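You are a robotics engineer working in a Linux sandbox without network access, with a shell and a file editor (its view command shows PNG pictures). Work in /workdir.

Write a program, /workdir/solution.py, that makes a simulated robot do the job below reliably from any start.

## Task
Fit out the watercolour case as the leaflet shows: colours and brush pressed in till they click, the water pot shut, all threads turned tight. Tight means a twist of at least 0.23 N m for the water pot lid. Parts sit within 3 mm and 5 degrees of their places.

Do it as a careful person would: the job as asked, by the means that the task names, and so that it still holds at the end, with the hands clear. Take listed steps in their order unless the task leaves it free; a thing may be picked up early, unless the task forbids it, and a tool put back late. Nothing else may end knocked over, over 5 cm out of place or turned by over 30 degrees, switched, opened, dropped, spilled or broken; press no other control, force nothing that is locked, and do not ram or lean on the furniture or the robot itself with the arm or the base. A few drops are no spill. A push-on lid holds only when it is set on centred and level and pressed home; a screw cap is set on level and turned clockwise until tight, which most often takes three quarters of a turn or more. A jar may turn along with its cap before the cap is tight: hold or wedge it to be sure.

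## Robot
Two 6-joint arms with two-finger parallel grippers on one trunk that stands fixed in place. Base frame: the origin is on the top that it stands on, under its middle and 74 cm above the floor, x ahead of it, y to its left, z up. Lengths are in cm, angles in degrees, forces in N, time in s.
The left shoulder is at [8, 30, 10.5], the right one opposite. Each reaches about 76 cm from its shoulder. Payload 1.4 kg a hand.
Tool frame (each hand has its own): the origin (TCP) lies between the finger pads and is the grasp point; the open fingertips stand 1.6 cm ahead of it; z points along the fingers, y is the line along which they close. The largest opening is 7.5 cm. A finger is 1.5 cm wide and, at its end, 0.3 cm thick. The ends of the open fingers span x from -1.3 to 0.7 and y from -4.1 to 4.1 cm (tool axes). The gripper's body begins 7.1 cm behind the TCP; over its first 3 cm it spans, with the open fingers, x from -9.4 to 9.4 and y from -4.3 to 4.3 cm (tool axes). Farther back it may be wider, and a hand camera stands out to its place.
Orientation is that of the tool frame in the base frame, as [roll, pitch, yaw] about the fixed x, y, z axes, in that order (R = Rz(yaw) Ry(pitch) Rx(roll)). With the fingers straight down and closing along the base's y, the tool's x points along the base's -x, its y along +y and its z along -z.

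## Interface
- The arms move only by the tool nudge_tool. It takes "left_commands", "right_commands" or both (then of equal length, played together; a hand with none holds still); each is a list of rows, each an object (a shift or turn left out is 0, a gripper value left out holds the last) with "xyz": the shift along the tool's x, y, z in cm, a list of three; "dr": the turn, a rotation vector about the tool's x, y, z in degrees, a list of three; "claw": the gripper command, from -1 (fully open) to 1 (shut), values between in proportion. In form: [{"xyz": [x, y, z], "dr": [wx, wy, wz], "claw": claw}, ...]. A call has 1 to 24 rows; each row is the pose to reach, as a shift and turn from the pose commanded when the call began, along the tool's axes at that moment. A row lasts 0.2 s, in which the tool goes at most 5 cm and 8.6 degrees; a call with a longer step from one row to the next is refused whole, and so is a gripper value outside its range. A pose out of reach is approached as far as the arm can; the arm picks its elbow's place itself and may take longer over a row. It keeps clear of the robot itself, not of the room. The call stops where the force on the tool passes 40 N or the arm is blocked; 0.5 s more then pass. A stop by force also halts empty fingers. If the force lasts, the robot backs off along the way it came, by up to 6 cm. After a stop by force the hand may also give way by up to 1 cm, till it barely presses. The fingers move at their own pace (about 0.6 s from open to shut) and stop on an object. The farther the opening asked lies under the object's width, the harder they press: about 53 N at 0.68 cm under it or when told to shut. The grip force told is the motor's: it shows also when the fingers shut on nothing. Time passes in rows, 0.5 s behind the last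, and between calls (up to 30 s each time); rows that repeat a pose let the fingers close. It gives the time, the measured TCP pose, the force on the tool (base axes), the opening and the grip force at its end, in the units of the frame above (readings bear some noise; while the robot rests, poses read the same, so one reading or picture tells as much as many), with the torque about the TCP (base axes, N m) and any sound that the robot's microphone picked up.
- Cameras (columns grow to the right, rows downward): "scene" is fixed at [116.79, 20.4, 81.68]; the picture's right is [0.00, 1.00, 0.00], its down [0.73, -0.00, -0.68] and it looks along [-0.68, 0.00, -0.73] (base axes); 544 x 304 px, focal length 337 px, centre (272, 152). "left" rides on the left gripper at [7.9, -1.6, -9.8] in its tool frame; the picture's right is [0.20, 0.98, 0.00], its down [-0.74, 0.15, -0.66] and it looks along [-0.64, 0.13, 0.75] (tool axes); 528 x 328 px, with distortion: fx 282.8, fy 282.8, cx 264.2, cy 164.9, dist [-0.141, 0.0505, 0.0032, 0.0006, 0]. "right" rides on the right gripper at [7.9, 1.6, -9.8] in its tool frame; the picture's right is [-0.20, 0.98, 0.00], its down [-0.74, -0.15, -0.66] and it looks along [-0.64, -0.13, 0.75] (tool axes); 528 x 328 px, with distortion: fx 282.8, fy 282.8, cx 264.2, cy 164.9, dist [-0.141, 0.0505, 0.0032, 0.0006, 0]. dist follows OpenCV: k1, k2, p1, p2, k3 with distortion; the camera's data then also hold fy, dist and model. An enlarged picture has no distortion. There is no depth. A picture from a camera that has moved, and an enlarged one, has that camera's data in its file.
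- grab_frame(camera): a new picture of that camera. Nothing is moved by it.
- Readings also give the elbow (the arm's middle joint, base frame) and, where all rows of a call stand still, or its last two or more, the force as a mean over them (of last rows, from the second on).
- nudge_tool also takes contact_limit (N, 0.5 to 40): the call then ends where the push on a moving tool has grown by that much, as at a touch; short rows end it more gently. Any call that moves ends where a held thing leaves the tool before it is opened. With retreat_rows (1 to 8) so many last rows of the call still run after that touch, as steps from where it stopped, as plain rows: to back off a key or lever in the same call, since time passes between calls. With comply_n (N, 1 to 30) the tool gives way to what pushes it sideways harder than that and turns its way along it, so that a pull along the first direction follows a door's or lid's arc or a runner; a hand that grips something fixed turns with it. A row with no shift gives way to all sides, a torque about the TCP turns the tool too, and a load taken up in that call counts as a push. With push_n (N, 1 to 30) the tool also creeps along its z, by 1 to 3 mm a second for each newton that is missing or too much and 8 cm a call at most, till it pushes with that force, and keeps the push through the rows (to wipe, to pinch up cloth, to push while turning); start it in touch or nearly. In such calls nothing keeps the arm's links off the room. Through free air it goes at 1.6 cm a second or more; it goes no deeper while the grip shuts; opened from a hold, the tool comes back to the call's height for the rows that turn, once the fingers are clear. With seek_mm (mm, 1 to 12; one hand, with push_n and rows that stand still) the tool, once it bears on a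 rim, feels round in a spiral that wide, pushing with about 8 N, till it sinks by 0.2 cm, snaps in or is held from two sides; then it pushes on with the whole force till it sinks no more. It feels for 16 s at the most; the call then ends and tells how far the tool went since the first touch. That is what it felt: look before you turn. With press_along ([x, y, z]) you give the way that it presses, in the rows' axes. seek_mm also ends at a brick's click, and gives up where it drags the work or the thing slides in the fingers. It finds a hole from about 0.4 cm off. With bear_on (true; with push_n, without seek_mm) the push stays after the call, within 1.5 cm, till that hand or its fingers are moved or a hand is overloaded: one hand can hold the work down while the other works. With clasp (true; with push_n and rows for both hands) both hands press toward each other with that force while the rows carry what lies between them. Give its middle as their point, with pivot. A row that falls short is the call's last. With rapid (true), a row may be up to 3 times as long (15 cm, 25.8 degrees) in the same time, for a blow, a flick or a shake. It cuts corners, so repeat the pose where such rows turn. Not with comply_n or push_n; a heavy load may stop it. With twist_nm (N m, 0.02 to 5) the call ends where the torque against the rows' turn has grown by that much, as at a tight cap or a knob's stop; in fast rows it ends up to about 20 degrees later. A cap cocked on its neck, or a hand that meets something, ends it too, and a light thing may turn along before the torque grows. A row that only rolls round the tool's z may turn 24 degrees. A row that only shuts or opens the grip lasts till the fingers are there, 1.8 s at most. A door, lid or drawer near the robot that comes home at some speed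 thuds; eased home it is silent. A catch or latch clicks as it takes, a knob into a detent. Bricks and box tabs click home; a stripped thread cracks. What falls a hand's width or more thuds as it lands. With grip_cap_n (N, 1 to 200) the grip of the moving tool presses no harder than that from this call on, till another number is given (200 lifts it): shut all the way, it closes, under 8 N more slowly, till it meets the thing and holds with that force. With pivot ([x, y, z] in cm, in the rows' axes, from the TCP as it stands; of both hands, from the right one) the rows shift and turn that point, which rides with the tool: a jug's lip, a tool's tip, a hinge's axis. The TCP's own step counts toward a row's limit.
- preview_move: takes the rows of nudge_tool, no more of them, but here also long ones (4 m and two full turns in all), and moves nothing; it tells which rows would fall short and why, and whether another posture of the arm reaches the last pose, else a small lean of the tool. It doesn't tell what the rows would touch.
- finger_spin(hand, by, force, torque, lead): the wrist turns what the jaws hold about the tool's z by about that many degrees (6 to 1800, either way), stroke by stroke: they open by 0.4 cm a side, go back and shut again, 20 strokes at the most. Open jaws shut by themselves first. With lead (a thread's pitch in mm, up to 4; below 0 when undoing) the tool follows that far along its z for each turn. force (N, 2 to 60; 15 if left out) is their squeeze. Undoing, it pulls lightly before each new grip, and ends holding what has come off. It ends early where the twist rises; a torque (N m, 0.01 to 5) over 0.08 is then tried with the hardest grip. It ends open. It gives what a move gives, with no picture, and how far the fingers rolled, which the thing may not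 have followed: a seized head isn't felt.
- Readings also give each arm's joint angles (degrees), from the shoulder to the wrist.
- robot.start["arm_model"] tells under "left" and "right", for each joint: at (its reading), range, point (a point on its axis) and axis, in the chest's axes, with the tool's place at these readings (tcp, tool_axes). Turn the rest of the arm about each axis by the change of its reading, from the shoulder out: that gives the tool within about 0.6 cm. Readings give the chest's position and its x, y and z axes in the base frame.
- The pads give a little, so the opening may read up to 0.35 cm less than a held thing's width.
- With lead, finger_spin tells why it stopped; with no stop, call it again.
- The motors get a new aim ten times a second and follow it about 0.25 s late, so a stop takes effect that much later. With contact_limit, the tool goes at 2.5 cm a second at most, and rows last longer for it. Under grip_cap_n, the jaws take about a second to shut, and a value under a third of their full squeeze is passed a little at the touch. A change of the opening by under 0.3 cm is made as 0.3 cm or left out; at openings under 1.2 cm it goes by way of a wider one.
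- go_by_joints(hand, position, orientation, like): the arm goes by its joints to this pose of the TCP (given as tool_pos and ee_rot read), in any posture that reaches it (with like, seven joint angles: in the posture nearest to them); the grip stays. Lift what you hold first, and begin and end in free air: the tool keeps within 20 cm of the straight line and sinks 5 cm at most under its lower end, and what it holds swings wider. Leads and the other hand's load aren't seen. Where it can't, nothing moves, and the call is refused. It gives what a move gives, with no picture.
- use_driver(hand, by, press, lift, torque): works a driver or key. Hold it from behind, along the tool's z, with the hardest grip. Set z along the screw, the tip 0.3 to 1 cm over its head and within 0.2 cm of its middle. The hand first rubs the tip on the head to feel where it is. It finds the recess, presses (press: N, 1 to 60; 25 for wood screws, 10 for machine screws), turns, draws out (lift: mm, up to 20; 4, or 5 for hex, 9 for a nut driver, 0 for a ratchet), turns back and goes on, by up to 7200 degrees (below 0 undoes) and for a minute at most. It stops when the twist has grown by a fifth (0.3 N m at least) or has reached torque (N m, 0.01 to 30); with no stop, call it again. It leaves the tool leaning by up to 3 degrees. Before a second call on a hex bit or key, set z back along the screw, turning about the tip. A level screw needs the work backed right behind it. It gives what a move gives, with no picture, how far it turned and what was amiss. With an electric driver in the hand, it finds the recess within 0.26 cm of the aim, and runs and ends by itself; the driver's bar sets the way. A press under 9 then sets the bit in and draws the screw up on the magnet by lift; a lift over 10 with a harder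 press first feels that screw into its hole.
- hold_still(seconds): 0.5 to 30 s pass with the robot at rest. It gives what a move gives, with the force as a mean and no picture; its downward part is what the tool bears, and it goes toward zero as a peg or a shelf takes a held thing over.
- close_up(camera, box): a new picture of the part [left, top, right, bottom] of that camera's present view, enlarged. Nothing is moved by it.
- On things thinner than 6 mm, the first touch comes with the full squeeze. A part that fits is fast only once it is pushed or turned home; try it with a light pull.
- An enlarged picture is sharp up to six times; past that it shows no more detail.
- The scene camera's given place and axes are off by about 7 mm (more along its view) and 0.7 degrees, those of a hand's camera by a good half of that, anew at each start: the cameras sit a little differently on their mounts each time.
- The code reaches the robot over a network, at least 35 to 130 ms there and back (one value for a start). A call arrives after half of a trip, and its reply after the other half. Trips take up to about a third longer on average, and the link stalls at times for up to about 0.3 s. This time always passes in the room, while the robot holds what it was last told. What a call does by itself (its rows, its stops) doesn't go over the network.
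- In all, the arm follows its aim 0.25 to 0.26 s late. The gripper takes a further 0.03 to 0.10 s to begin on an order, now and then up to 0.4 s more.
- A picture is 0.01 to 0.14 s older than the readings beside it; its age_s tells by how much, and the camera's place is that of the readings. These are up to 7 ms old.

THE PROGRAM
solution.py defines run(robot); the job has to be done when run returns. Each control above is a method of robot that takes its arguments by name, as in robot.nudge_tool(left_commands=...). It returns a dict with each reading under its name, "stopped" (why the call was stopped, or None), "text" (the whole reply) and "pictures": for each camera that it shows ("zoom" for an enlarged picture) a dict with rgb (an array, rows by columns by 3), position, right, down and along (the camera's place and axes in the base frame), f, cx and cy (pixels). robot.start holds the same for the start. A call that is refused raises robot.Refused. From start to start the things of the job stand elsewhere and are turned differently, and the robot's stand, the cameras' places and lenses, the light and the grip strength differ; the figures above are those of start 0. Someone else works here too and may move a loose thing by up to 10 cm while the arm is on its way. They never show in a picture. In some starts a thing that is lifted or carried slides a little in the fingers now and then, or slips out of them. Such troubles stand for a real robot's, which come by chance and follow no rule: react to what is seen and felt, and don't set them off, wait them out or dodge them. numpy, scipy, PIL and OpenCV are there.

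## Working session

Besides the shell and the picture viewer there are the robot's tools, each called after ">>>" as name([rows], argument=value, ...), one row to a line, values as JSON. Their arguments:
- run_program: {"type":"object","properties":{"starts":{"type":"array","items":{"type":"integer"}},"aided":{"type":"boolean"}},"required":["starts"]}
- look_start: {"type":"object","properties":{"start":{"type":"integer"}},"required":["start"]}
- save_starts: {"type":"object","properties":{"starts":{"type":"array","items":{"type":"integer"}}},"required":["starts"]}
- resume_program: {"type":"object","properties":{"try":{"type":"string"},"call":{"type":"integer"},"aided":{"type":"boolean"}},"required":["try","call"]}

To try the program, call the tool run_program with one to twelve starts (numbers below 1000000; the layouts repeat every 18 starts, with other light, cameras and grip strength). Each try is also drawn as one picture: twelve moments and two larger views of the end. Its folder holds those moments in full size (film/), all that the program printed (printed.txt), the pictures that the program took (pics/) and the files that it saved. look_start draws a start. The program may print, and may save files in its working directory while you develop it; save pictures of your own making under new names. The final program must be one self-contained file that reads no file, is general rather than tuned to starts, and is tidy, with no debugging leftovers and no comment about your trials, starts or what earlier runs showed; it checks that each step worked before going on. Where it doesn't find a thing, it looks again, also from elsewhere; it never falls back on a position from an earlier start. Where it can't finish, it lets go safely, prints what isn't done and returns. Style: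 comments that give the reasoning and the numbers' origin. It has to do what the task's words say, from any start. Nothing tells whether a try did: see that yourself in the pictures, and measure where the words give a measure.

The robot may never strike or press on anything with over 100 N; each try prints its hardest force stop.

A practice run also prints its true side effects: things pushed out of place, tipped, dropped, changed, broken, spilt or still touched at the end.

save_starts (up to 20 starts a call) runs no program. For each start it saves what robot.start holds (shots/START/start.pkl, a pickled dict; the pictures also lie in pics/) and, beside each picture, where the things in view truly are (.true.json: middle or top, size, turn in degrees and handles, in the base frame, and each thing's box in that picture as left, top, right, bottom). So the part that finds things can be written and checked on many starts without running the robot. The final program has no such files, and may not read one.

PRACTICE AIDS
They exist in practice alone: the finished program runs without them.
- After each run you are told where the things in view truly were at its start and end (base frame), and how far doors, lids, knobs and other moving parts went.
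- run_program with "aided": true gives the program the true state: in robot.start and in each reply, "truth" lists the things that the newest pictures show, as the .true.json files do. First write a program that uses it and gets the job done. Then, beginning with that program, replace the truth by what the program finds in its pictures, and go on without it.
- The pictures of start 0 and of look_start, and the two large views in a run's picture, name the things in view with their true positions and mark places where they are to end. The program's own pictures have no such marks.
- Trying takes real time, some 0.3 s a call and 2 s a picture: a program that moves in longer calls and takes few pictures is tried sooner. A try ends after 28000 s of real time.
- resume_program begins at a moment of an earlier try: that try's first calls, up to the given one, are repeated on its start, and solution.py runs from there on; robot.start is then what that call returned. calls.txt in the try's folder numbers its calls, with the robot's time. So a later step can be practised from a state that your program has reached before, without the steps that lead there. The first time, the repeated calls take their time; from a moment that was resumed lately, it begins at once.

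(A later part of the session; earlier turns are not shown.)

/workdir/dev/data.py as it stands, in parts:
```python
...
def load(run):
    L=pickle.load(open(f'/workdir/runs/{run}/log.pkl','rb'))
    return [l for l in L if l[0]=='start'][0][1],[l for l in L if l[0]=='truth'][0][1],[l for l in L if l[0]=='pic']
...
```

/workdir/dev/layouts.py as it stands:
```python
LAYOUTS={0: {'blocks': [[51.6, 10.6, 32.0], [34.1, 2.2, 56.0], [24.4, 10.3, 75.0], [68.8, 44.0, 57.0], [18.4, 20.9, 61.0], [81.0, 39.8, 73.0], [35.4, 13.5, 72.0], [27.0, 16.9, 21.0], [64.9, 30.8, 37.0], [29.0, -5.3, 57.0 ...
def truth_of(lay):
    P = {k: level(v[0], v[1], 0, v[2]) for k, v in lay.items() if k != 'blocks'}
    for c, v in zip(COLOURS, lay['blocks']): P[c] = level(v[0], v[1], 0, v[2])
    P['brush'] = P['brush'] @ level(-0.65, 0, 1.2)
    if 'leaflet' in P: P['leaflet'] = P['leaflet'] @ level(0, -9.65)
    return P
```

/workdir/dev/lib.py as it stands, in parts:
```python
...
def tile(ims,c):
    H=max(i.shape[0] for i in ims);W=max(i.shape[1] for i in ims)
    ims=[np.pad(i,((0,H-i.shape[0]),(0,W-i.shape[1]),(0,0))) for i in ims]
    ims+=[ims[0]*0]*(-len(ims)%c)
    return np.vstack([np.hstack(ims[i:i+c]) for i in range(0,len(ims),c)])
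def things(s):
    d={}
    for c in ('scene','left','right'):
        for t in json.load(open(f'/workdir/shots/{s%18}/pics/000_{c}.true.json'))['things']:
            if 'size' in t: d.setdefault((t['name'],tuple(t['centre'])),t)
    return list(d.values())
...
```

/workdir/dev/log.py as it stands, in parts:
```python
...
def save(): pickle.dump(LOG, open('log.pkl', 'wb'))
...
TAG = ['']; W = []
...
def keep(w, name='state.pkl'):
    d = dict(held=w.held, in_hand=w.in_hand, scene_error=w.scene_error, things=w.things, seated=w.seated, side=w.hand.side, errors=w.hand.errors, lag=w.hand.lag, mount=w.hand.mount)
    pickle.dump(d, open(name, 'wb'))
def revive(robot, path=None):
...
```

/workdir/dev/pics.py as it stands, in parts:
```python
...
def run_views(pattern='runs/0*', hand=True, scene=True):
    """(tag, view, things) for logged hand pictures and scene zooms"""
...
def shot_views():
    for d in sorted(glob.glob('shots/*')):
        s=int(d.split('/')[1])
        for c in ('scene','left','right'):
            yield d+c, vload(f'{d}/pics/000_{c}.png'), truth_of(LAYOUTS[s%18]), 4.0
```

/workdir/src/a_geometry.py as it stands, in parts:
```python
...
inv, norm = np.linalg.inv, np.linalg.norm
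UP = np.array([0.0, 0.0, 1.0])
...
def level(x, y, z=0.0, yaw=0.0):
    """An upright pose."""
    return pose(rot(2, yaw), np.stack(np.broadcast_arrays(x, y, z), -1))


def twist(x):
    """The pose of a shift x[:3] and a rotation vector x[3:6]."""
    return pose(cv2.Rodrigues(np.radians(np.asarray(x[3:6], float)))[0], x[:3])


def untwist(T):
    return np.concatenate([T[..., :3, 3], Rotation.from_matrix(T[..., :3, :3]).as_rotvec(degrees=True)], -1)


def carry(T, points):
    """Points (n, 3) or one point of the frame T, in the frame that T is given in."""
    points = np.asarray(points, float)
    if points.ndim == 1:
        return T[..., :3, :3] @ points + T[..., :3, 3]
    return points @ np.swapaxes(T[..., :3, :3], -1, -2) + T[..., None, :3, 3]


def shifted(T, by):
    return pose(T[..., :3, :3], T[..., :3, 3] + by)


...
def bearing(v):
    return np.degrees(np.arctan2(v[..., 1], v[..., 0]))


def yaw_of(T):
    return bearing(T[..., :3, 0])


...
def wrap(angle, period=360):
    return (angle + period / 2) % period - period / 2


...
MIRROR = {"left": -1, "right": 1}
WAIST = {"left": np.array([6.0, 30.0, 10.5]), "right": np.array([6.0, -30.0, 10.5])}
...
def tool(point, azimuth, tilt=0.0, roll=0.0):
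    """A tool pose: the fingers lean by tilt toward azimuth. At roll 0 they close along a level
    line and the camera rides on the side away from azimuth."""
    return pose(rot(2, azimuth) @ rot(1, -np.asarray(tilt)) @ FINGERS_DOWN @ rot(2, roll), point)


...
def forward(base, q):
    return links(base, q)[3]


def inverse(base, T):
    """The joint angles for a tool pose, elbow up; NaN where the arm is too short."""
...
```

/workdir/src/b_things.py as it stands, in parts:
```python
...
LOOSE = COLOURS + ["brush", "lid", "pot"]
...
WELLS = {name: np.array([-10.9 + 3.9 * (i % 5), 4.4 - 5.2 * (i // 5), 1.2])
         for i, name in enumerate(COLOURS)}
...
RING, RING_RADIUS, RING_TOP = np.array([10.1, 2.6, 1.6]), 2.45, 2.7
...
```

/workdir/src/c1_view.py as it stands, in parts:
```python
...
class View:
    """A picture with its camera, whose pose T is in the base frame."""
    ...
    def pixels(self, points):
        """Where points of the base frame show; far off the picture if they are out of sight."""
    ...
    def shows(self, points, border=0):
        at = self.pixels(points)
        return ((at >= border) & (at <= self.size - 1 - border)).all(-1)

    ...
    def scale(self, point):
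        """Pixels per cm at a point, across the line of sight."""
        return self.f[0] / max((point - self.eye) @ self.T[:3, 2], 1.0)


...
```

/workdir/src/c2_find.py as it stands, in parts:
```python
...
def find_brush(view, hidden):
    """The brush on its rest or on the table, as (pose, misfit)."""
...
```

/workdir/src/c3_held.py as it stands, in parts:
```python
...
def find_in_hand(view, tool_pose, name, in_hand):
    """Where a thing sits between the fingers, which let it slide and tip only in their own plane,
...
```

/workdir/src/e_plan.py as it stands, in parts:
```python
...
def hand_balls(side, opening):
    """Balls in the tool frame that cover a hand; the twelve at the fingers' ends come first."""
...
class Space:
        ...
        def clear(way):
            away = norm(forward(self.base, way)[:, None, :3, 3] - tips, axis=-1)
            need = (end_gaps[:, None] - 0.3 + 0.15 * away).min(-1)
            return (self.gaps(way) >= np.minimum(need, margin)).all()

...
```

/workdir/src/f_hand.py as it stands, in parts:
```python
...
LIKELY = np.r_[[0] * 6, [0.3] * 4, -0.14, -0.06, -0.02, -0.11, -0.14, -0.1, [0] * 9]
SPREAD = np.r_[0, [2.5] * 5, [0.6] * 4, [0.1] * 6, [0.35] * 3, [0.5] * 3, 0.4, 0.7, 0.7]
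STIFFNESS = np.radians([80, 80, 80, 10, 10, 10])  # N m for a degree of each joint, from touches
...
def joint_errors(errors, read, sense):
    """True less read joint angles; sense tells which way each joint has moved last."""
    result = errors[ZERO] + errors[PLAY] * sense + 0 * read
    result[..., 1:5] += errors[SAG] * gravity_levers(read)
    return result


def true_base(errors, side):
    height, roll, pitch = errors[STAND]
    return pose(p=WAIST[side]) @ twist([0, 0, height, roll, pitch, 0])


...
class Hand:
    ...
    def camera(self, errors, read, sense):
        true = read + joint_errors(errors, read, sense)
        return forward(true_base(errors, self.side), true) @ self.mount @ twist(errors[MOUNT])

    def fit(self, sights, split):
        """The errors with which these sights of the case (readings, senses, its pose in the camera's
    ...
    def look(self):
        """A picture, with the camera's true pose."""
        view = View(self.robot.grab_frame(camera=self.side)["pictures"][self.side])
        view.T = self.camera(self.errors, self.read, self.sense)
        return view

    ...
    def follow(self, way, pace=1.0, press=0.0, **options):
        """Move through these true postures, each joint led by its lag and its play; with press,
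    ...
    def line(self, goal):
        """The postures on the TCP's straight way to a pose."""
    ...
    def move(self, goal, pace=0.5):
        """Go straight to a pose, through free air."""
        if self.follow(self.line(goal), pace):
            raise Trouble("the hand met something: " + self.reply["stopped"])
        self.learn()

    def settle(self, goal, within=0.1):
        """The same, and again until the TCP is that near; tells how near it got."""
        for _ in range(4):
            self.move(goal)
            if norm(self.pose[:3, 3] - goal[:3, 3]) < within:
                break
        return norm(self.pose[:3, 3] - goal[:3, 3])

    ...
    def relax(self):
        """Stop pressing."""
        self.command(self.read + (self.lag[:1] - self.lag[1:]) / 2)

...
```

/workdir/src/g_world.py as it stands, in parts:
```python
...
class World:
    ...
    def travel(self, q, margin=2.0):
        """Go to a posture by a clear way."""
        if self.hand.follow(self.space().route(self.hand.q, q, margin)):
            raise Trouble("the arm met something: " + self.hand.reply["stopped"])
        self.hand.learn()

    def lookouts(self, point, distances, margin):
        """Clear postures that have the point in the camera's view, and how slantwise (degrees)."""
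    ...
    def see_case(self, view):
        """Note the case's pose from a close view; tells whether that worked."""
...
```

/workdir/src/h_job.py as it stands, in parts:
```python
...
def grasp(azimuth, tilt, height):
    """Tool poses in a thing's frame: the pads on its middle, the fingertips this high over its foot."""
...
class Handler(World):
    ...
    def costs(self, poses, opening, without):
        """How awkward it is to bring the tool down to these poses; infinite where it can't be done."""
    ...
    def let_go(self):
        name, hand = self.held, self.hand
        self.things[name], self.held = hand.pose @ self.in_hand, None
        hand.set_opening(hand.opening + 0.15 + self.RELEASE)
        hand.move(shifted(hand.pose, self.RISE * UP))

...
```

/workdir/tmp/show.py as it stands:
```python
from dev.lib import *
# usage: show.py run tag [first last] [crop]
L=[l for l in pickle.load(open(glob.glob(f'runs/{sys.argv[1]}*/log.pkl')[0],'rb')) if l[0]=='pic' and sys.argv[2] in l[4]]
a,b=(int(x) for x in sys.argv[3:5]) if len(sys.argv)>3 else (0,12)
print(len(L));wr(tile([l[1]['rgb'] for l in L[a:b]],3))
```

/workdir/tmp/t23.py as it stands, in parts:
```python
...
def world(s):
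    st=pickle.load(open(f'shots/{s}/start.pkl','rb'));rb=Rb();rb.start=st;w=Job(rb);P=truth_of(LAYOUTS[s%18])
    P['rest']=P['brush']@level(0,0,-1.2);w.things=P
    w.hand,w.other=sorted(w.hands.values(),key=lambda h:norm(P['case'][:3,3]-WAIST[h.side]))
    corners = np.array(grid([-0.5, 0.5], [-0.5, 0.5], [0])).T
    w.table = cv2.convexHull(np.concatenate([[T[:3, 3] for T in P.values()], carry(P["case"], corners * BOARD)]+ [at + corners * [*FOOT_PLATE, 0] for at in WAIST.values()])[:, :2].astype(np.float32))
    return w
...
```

```bash
cd /workdir && tail -1 runs/023*/calls.txt; cat > dev/e12.py <<'E'

def run(robot):
    w = revive(robot, '/workdir/runs/023_start10/state.pkl'); W.append(w)
    try: job(w)
    finally: keep(w); save()
def tr(w, key):
    t = w.robot.grab_frame(camera=w.hand.side)['truth']
    return [(x['centre'], x['yaw'], x['tilt']) for x in t if key in x['name']]
def job(w):
    h = w.hand; heard = w.robot.heard; TAG[0] = 'ring'
    w.held = 'pot'; w.in_hand = w.in_hand @ level(0, 0, -3.65); del w.things['pot']
    h.move(shifted(h.pose, 4 * UP))
    def at(z, a): return level(*carry(w.things['case'], RING)[:2], z + 1.6, a) @ inv(w.in_hand)
    az = np.arange(0, 360, 10)
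    ok = w.costs(at(0, az), 5, ['pot']) < np.inf; print(az[ok])
    a0 = [a for a, o, n in zip(az, ok, np.roll(ok, -1)) if o and not n][0] - 30
    w.travel(inverse(h.base, at(5, a0))); v = h.look(); print(w.see_case(v), untwist(w.in_hand), untwist(find_in_hand(v, h.pose, 'pot', w.in_hand)[0]))
    def state(tag):
        p = h.pose @ w.in_hand; t = tr(w, 'pot'); c = tr(w, 'case')[0]
        print(tag, carry(inv(w.things['case']), p[:3, 3]) - RING, 'tw %.2f' % ((h.aims - h.read)[5] * STIFFNESS[5]), 'Mz', h.reply[h.side + '_moment'][2], 'F', h.reply[h.side + '_wrist_force'], h.reply['stopped'] or '', heard or '', carry(inv(level(*c[0][:2], 0, c[1])), t[0][0]), t[0][1], (t[0][1] - t[1][1]) % 360, t[1][2]); heard.clear()
    h.settle(at(1.6, a0), .07); print(w.see_case(h.look())); h.settle(at(1.5, a0), .07); state('over')
    h.follow(h.line(at(-.1, a0)), 0.2); state('down'); h.look()
    a = a0
    for F in (20, 20, 28, 28, 34):
        z = (h.pose @ w.in_hand)[2, 3] - 1.6
        h.follow(inverse(h.base, at(z, a - np.array([10, 20, 30]))), 1.0, F); a -= 30; state('%d %d' % (F, a0 - a))
    h.relax(); w.let_go(); h.look()
E
./mk dev/log.py dev/layouts.py dev/e12.py; cat > tmp/t25.py <<'E'
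from dev.lib import *
ims=[]
for s in sys.argv[1:]:
    im=cv2.imread(f'shots/{s}/pics/000_scene.png')[...,::-1].copy();cv2.putText(im,s,(5,20),0,.7,(255,0,255),2)
    ims.append(im)
wr(tile(ims,3))
E
./py tmp/t25.py 1 3 4 11 13 14 16 17 19 6 7 10
for s in $(seq 0 17); do ./py -c "
import pickle;d=pickle.load(open('shots/$s/start.pkl','rb'));print($s,d['left_tool_pos'],d['left_joint angles'][0],d['right_tool_pos'],d['right_joint angles'][0])"; done; ./py tmp/t25.py 1 3 4 11 13 14 16 17 19 6 7 10
```

```text
259 278.4 s grab_frame
0 [39.98, 29.17, 11.59] 0.6 [40.13, -29.27, 12.26] 0.6
1 [38.87, 21.9, 12.06] 11.9 [18.85, -63.1, 11.56] -62.4
2 [39.77, 29.25, 11.56] 0.7 [39.91, -29.24, 12.25] 0.7
3 [38.9, 21.8, 12.58] 11.9 [18.79, -62.81, 11.63] -62.4
4 [30.17, 24.1, 13.17] 11.0 [18.79, -62.8, 11.61] -62.3
5 [39.56, 29.27, 12.43] 0.5 [39.91, -29.27, 12.3] 0.6
6 [40.09, 29.25, 11.52] 0.6 [39.83, -29.21, 12.19] 0.6
7 [40.02, 29.27, 11.49] 0.6 [40.04, -29.34, 12.26] 0.6
8 [39.84, 29.28, 11.54] 0.6 [40.02, -29.25, 12.19] 0.5
9 [9.32, 55.75, 11.28] -74.0 [39.97, -29.32, 12.23] 0.6
10 [40.01, 29.19, 11.52] 0.7 [39.92, -29.31, 12.19] 0.5
11 [38.87, 21.87, 13.09] 11.8 [15.76, -53.62, 12.22] -59.0
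12 [39.91, 29.26, 11.26] 0.6 [39.96, -29.36, 12.2] 0.5
13 [38.83, 21.98, 11.54] 11.9 [18.85, -63.01, 11.6] -62.5
14 [38.91, 21.97, 12.5] 11.8 [18.58, -62.56, 11.88] -62.4
15 [19.37, 62.68, 11.61] -61.9 [39.96, -29.33, 12.33] 0.6
16 [39.03, 21.94, 13.36] 11.8 [18.83, -63.05, 11.58] -62.5
17 [38.89, 21.93, 12.54] 11.8 [18.68, -62.72, 11.68] -62.4
```

View /workdir/tmp/a.png

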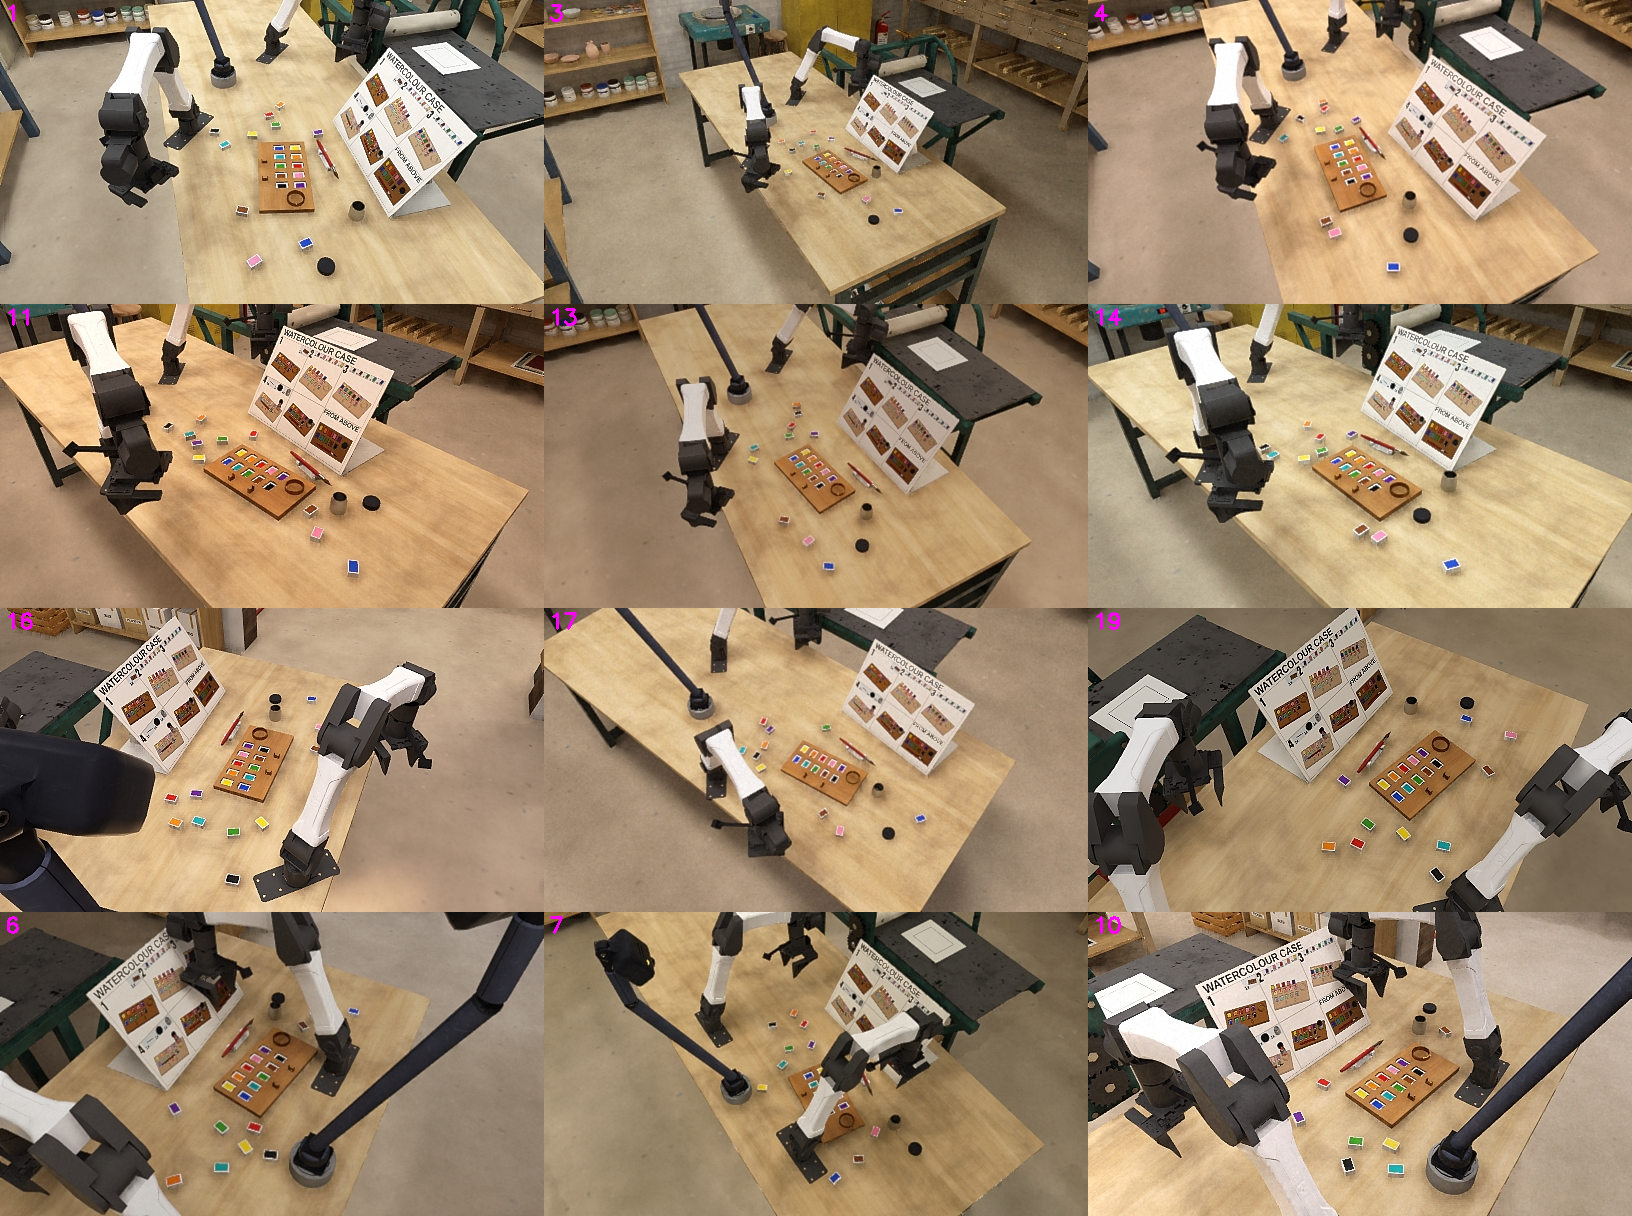

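>>> resume_program(try="023_start10", call=259, aided=true)

```text
start 10: the program ran to its end; ended at 307 s after 39 calls; force stops 0; side effects: none; picture: runs/024_start10/film.png
truly, at the start (base frame, cm): watercolour case middle [21.6, -17.0, 1.5], turned -98.0 degrees; water pot middle [29.6, -38.1, 2.2], turned -82.0 degrees; watercolour block middle [13.3, 1.9, 0.8], turned -84.0 degrees; watercolour block middle [37.1, -4.1, 0.8], turned -85.0 degrees; watercolour block middle [34.5, 8.0, 0.8], turned -118.0 degrees; watercolour block middle [9.0, 6.6, 0.8], turned -57.0 degrees; watercolour block middle [19.8, 5.8, 0.8], turned -61.0 degrees; watercolour block middle [22.7, -41.1, 0.8], turned -115.0 degrees; watercolour block middle [17.5, 11.5, 0.8], turned -127.0 degrees; water pot lid middle [32.4, -49.4, 0.7], turned 117.0 degrees; travel brush middle [35.2, -18.2, 1.8], turned -95.0 degrees; brush rest middle [35.2, -17.6, 0.9], turned -95.0 degrees; watercolour leaflet middle [54.0, -12.3, 13.3], turned -95.0 degrees; etching press drive gear middle [72.2, 30.0, 7.0], turned to 0.0 degrees (shut 0.0, open 360.0)
truly, at the end (base frame, cm): watercolour case middle [21.6, -17.0, 1.5], turned -98.0 degrees; water pot middle [22.9, -27.4, 3.8], turned 163.0 degrees; watercolour block middle [13.3, 1.9, 0.8], turned -84.0 degrees; watercolour block middle [37.1, -4.1, 0.8], turned -85.0 degrees; watercolour block middle [11.9, -46.4, 0.8], turned -63.0 degrees; watercolour block middle [34.5, 8.0, 0.8], turned -118.0 degrees; watercolour block middle [19.6, -56.1, 0.8], turned -66.0 degrees; watercolour block middle [9.0, 6.6, 0.8], turned -57.0 degrees; watercolour block middle [19.8, 5.8, 0.8], turned -61.0 degrees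; watercolour block middle [22.7, -41.1, 0.8], turned -115.0 degrees; watercolour block middle [17.5, 11.5, 0.8], turned -127.0 degrees; water pot lid middle [22.9, -27.4, 5.9], turned 15.0 degrees; travel brush middle [16.1, -16.1, 2.7], turned -97.0 degrees; brush rest middle [35.2, -17.6, 0.9], turned -95.0 degrees; etching press drive gear middle [72.2, 30.0, 7.0], turned to 0.0 degrees (shut 0.0, open 360.0); watercolour leaflet middle [54.0, -12.3, 13.3], turned -95.0 degrees
truly, parts that move: etching press drive gear turns from 0 (shut) to 360 (open) degrees: 0 at the start, 0 to 0 on the way, 0 at the end
[  0  10  20  30  40  50  60  70  80  90 100 110 120 130 140 150 160 170 180 190 200 210 220 340 350]
True [   0.06    0.      5.53 -127.25 -127.25    0.06] [  -0.22   -0.04    5.02 -126.75 -126.75    1.17]
True
over [ 0.02 -0.01  1.45] tw 0.00 Mz -0.04 F [2.1, -0.8, -1.9]   [9.74 2.58 5.5 ] -53.0 144.0 0
down [ 0.08 -0.17  0.72] tw -0.02 Mz 0.0 F [2.3, 1.1, 14.6]   [9.86 2.4  4.8 ] -53.0 144.0 0
20 30 [ 0.15 -0.25 -0.27] tw 0.31 Mz 0.16 F [-2.7, -2.2, 8.0]   [10.03  2.62  3.8 ] -82.0 144.0 1
20 60 [ 0.09 -0.3  -0.31] tw 0.34 Mz 0.23 F [-3.5, 0.0, 17.8]   [10.03  2.62  3.8 ] -112.0 144.0 1
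28 90 [ 0.1  -0.32 -0.49] tw 0.38 Mz 0.25 F [-3.4, 0.3, 23.0]   [10.02  2.72  3.8 ] -141.0 145.0 1
28 120 [ 0.15 -0.32 -0.5 ] tw 0.40 Mz 0.26 F [2.6, 1.8, 28.1]   [10.13  2.64  3.8 ] -170.0 146.0 0
34 150 [ 0.05 -0.32 -0.66] tw 0.45 Mz 0.33 F [2.9, 2.8, 31.2]   [10.12  2.73  3.8 ] 164.0 149.0 0
```

```bash
cd /workdir; cat runs/024*/printed.txt | head -5; ./py tmp/show.py 024 ring 0 12
```

```text
[  0  10  20  30  40  50  60  70  80  90 100 110 120 130 140 150 160 170 180 190 200 210 220 340 350]
True [   0.06    0.      5.53 -127.25 -127.25    0.06] [  -0.22   -0.04    5.02 -126.75 -126.75    1.17]
True
over [ 0.02 -0.01  1.45] tw 0.00 Mz -0.04 F [2.1, -0.8, -1.9]   [9.74 2.58 5.5 ] -53.0 144.0 0
down [ 0.08 -0.17  0.72] tw -0.02 Mz 0.0 F [2.3, 1.1, 14.6]   [9.86 2.4  4.8 ] -53.0 144.0 0
4
```

View /workdir/tmp/a.png

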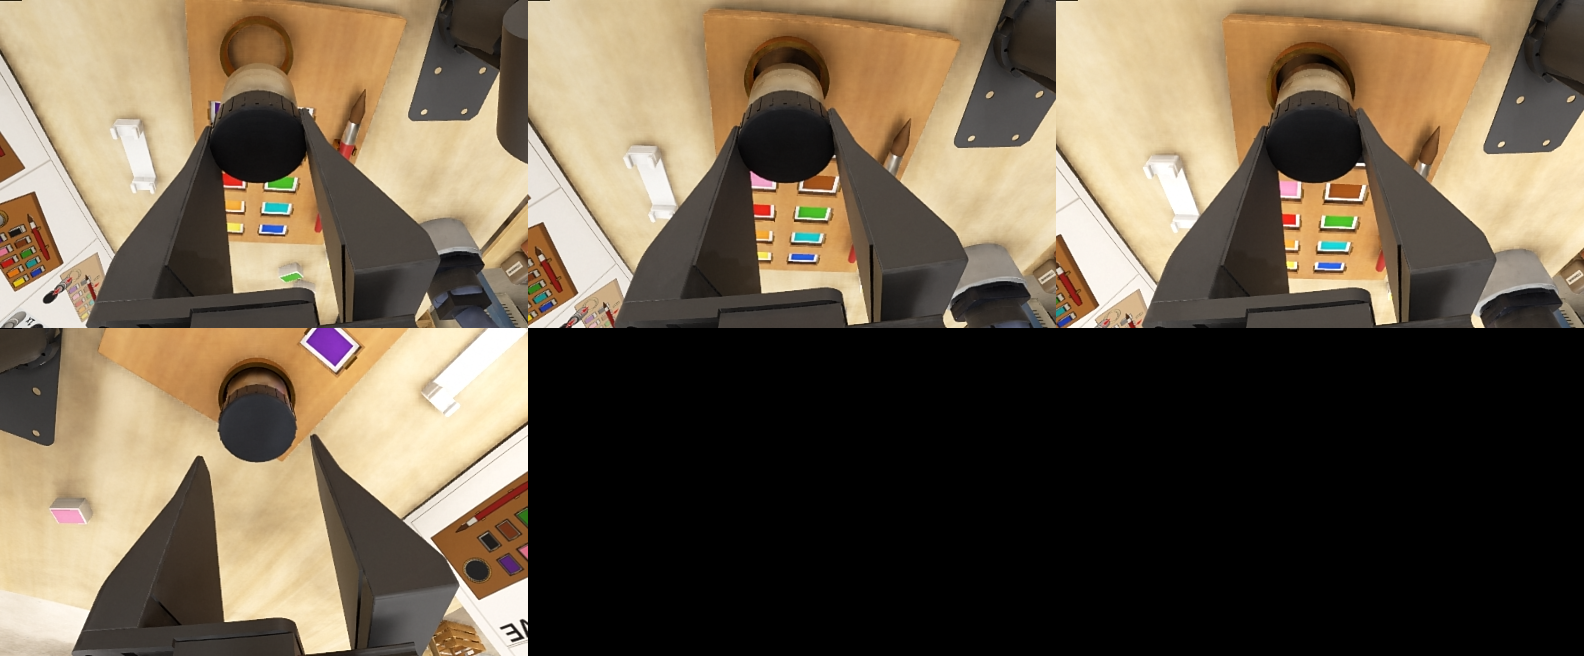

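```bash
cd /workdir && cat > tmp/t28.py <<'E'
from dev.lib import *
b1=hand_balls('left',4.2);b2=hand_balls('right',4.0);b2o=hand_balls('right',7.5)
for tilt in (60,75,90,100):
  for z2 in (1.3,):
    T2=tool([0,0,z2],0,tilt);T2[:3,3]-=T2[:3,2]*0.3
    o=[]
    for az in range(0,360,20):
        T1=level(0,0,3.65)@grasp(np.array(float(az)),np.array(0.),0.45)
        g=[(norm(carry(T1,b1[:,:3])[:,None]-carry(T2,b[:,:3]),axis=2)-b1[:,3,None]-b[:,3]).min() for b in (b2,b2o)]
        o.append('%4.1f'%min(g))
    print(tilt,z2,'low %.1f'%(carry(T2,b2[:,:3])[:,2]-b2[:,3]).min(),*o)
print(list(range(0,360,20)))
E
./py tmp/t28.py
```

```text
60 1.3 low -2.1 -0.6 -1.6 -2.1 -1.1 -2.0 -0.8 -1.1 -2.8 -3.1 -1.1 -3.1 -2.8 -1.1 -0.8 -2.0 -1.1 -2.1 -1.6
75 1.3 low -5.3  0.6  0.0  0.1 -0.3 -0.0 -2.0 -1.6 -1.0 -2.1 -1.8 -2.1 -1.0 -1.6 -2.0 -0.0 -0.3  0.1  0.0
90 1.3 low -8.1  1.0  0.8  0.7  0.7  1.1  0.6 -0.5  0.1  0.2 -0.5  0.2  0.1 -0.5  0.6  1.1  0.7  0.7  0.8
100 1.3 low -9.8  1.3  1.2  1.1  1.1  1.5  1.4  1.1  1.1  1.2  1.2  1.2  1.1  1.1  1.4  1.5  1.1  1.1  1.2
[0, 20, 40, 60, 80, 100, 120, 140, 160, 180, 200, 220, 240, 260, 280, 300, 320, 340]
```

```bash
cd /workdir && cat > tmp/t29.py <<'E'
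from tmp.t23 import *
rng=np.random.default_rng(0)
for s in (0,1,10,12,14):
  for dist,sl,n in (((20,24,28),48,7),((22,28,36),55,7),((22,28,36,44),62,7),((22,28,36,44),62,9)):
    w=world(s);w.hand,w.other=w.other,w.hand;h=w.hand;o=w.other
    o.read=np.array([40.*MIRROR[o.side]*-1*(1 if s not in(0,12) else 0),-35,130,80,0,0])
    for c in LOOSE: w.things.pop(c,None)
    C=w.things['case']
    Q,slant=w.lookouts(carry(C,np.mean(list(WELLS.values()),axis=0)),dist,3.5);Q=Q[slant<sl]
    if len(Q)<n: print(s,dist,'few',len(Q));continue
    weight=np.array([2,2,2,1,1,.5]);ch=[Q[norm(Q-np.median(Q,axis=0),axis=1).argmin()]]
    while len(ch)<n: ch.append(Q[norm((Q[:,None]-np.array(ch))*weight,axis=2).min(1).argmax()])
    p=np.array([30,WAIST[o.side][1]*.3,11.]);T=tool(p,bearing(p-WAIST[h.side]),90);qm=inverse(h.base,T);E=[]
    for k in range(12):
        e=LIKELY+SPREAD*rng.normal(size=25);S=[]
        for q in ch:
            sense=rng.choice([-1,1],6);seen=inv(h.camera(e,q,sense))@C;d=norm(seen[:3,3])/24
            S.append((q,sense,seen@twist(rng.normal(size=6)*np.r_[[.07*d*d]*3,[.2*d]*3])))
        h.errors=LIKELY.copy();_,_,f,a,b=h.fit(S,0)
        E.append((C@inv(b)@forward(true_base(f,h.side),qm+joint_errors(f,qm,0))-forward(true_base(e,h.side),qm+joint_errors(e,qm,0)))[:3,3])
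    print(s,dist,n,len(Q),'qm',qm.round(),'rms',np.sqrt(np.mean(np.square(E),0)))
E
./py tmp/t29.py
```

```text
0 (20, 24, 28) few 2
0 (22, 28, 36) 7 15 qm [ 58.  12. 147. -70.  -0.   0.] rms [0.25 0.25 0.23]
0 (22, 28, 36, 44) 7 30 qm [ 58.  12. 147. -70.  -0.   0.] rms [0.18 0.32 0.27]
0 (22, 28, 36, 44) 9 30 qm [ 58.  12. 147. -70.  -0.   0.] rms [0.18 0.23 0.28]
1 (20, 24, 28) few 6
1 (22, 28, 36) 7 21 qm [-58.  12. 147. -70.   0.  -0.] rms [0.23 0.21 0.25]
1 (22, 28, 36, 44) 7 37 qm [-58.  12. 147. -70.   0.  -0.] rms [0.18 0.27 0.36]
1 (22, 28, 36, 44) 9 37 qm [-58.  12. 147. -70.   0.  -0.] rms [0.14 0.27 0.21]
10 (20, 24, 28) 7 41 qm [-58.  12. 147. -70.   0.  -0.] rms [0.12 0.17 0.22]
10 (22, 28, 36) 7 62 qm [-58.  12. 147. -70.   0.  -0.] rms [0.11 0.17 0.25]
10 (22, 28, 36, 44) 7 81 qm [-58.  12. 147. -70.   0.  -0.] rms [0.16 0.19 0.24]
10 (22, 28, 36, 44) 9 81 qm [-58.  12. 147. -70.   0.  -0.] rms [0.18 0.18 0.32]
12 (20, 24, 28) few 3
12 (22, 28, 36) 7 14 qm [ 58.  12. 147. -70.  -0.   0.] rms [0.19 0.35 0.32]
12 (22, 28, 36, 44) 7 25 qm [ 58.  12. 147. -70.  -0.   0.] rms [0.16 0.27 0.29]
12 (22, 28, 36, 44) 9 25 qm [ 58.  12. 147. -70.  -0.   0.] rms [0.17 0.23 0.27]
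14 (20, 24, 28) few 0
14 (22, 28, 36) 7 8 qm [-58.  12. 147. -70.   0.  -0.] rms [0.31 0.31 0.39]
14 (22, 28, 36, 44) 7 23 qm [-58.  12. 147. -70.   0.  -0.] rms [0.22 0.39 0.32]
14 (22, 28, 36, 44) 9 23 qm [-58.  12. 147. -70.   0.  -0.] rms [0.2  0.38 0.36]
```

```bash
cd /workdir && cat > tmp/t30.py <<'E'
from dev.pics import *
import itertools
ims=[];n=[0,0,0]
def views():
    yield from run_views('runs/01*');yield from run_views('runs/02[01]*',hand=False);yield from shot_views()
    for r,s in (('021',10),('020',4),('019',4)):
        for i,l in enumerate([l for l in pickle.load(open(glob.glob(f'runs/{r}*/log.pkl')[0],'rb')) if l[0]=='pic']):
            if r!='021' or i<9: yield f'{r}:{i}',View(l[1]),truth_of(LAYOUTS[s]),4
for tag,view,P,tol in views():
    B=P['brush'];F=[f for f in find_brush(view,lambda p:False) if norm(f[0][:2,3]-B[:2,3])<9]
    vis=view.shows(carry(B,[[-8,0,0],[9,0,0]]),3).all()
    bad=any(abs(wrap(yaw_of(T)-yaw_of(B)))>20 for T,_ in F)
    n[0]+=bool(F) and not bad;n[1]+=bad;n[2]+=(not F) and vis and view.scale(B[:3,3])>6
    if bad or (not F and vis and view.scale(B[:3,3])>6):
        c=view.pixels(carry(B,[0,0,.6])).astype(int);r=int(view.scale(B[:3,3])*13)
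        im=cv2.resize(np.pad(view.rgb,((400,400),(400,400),(0,0)))[c[1]+400-r:c[1]+400+r,c[0]+400-r:c[0]+400+r],(260,260)).astype(np.uint8)
        cv2.putText(im,('FLIP ' if bad else '')+tag[-22:],(2,12),0,.4,(255,0,255));ims.append(im)
print(n);wr(tile(ims[:28],7))
E
./py tmp/t30.py
```

```text
[51, 2, np.int64(29)]
```

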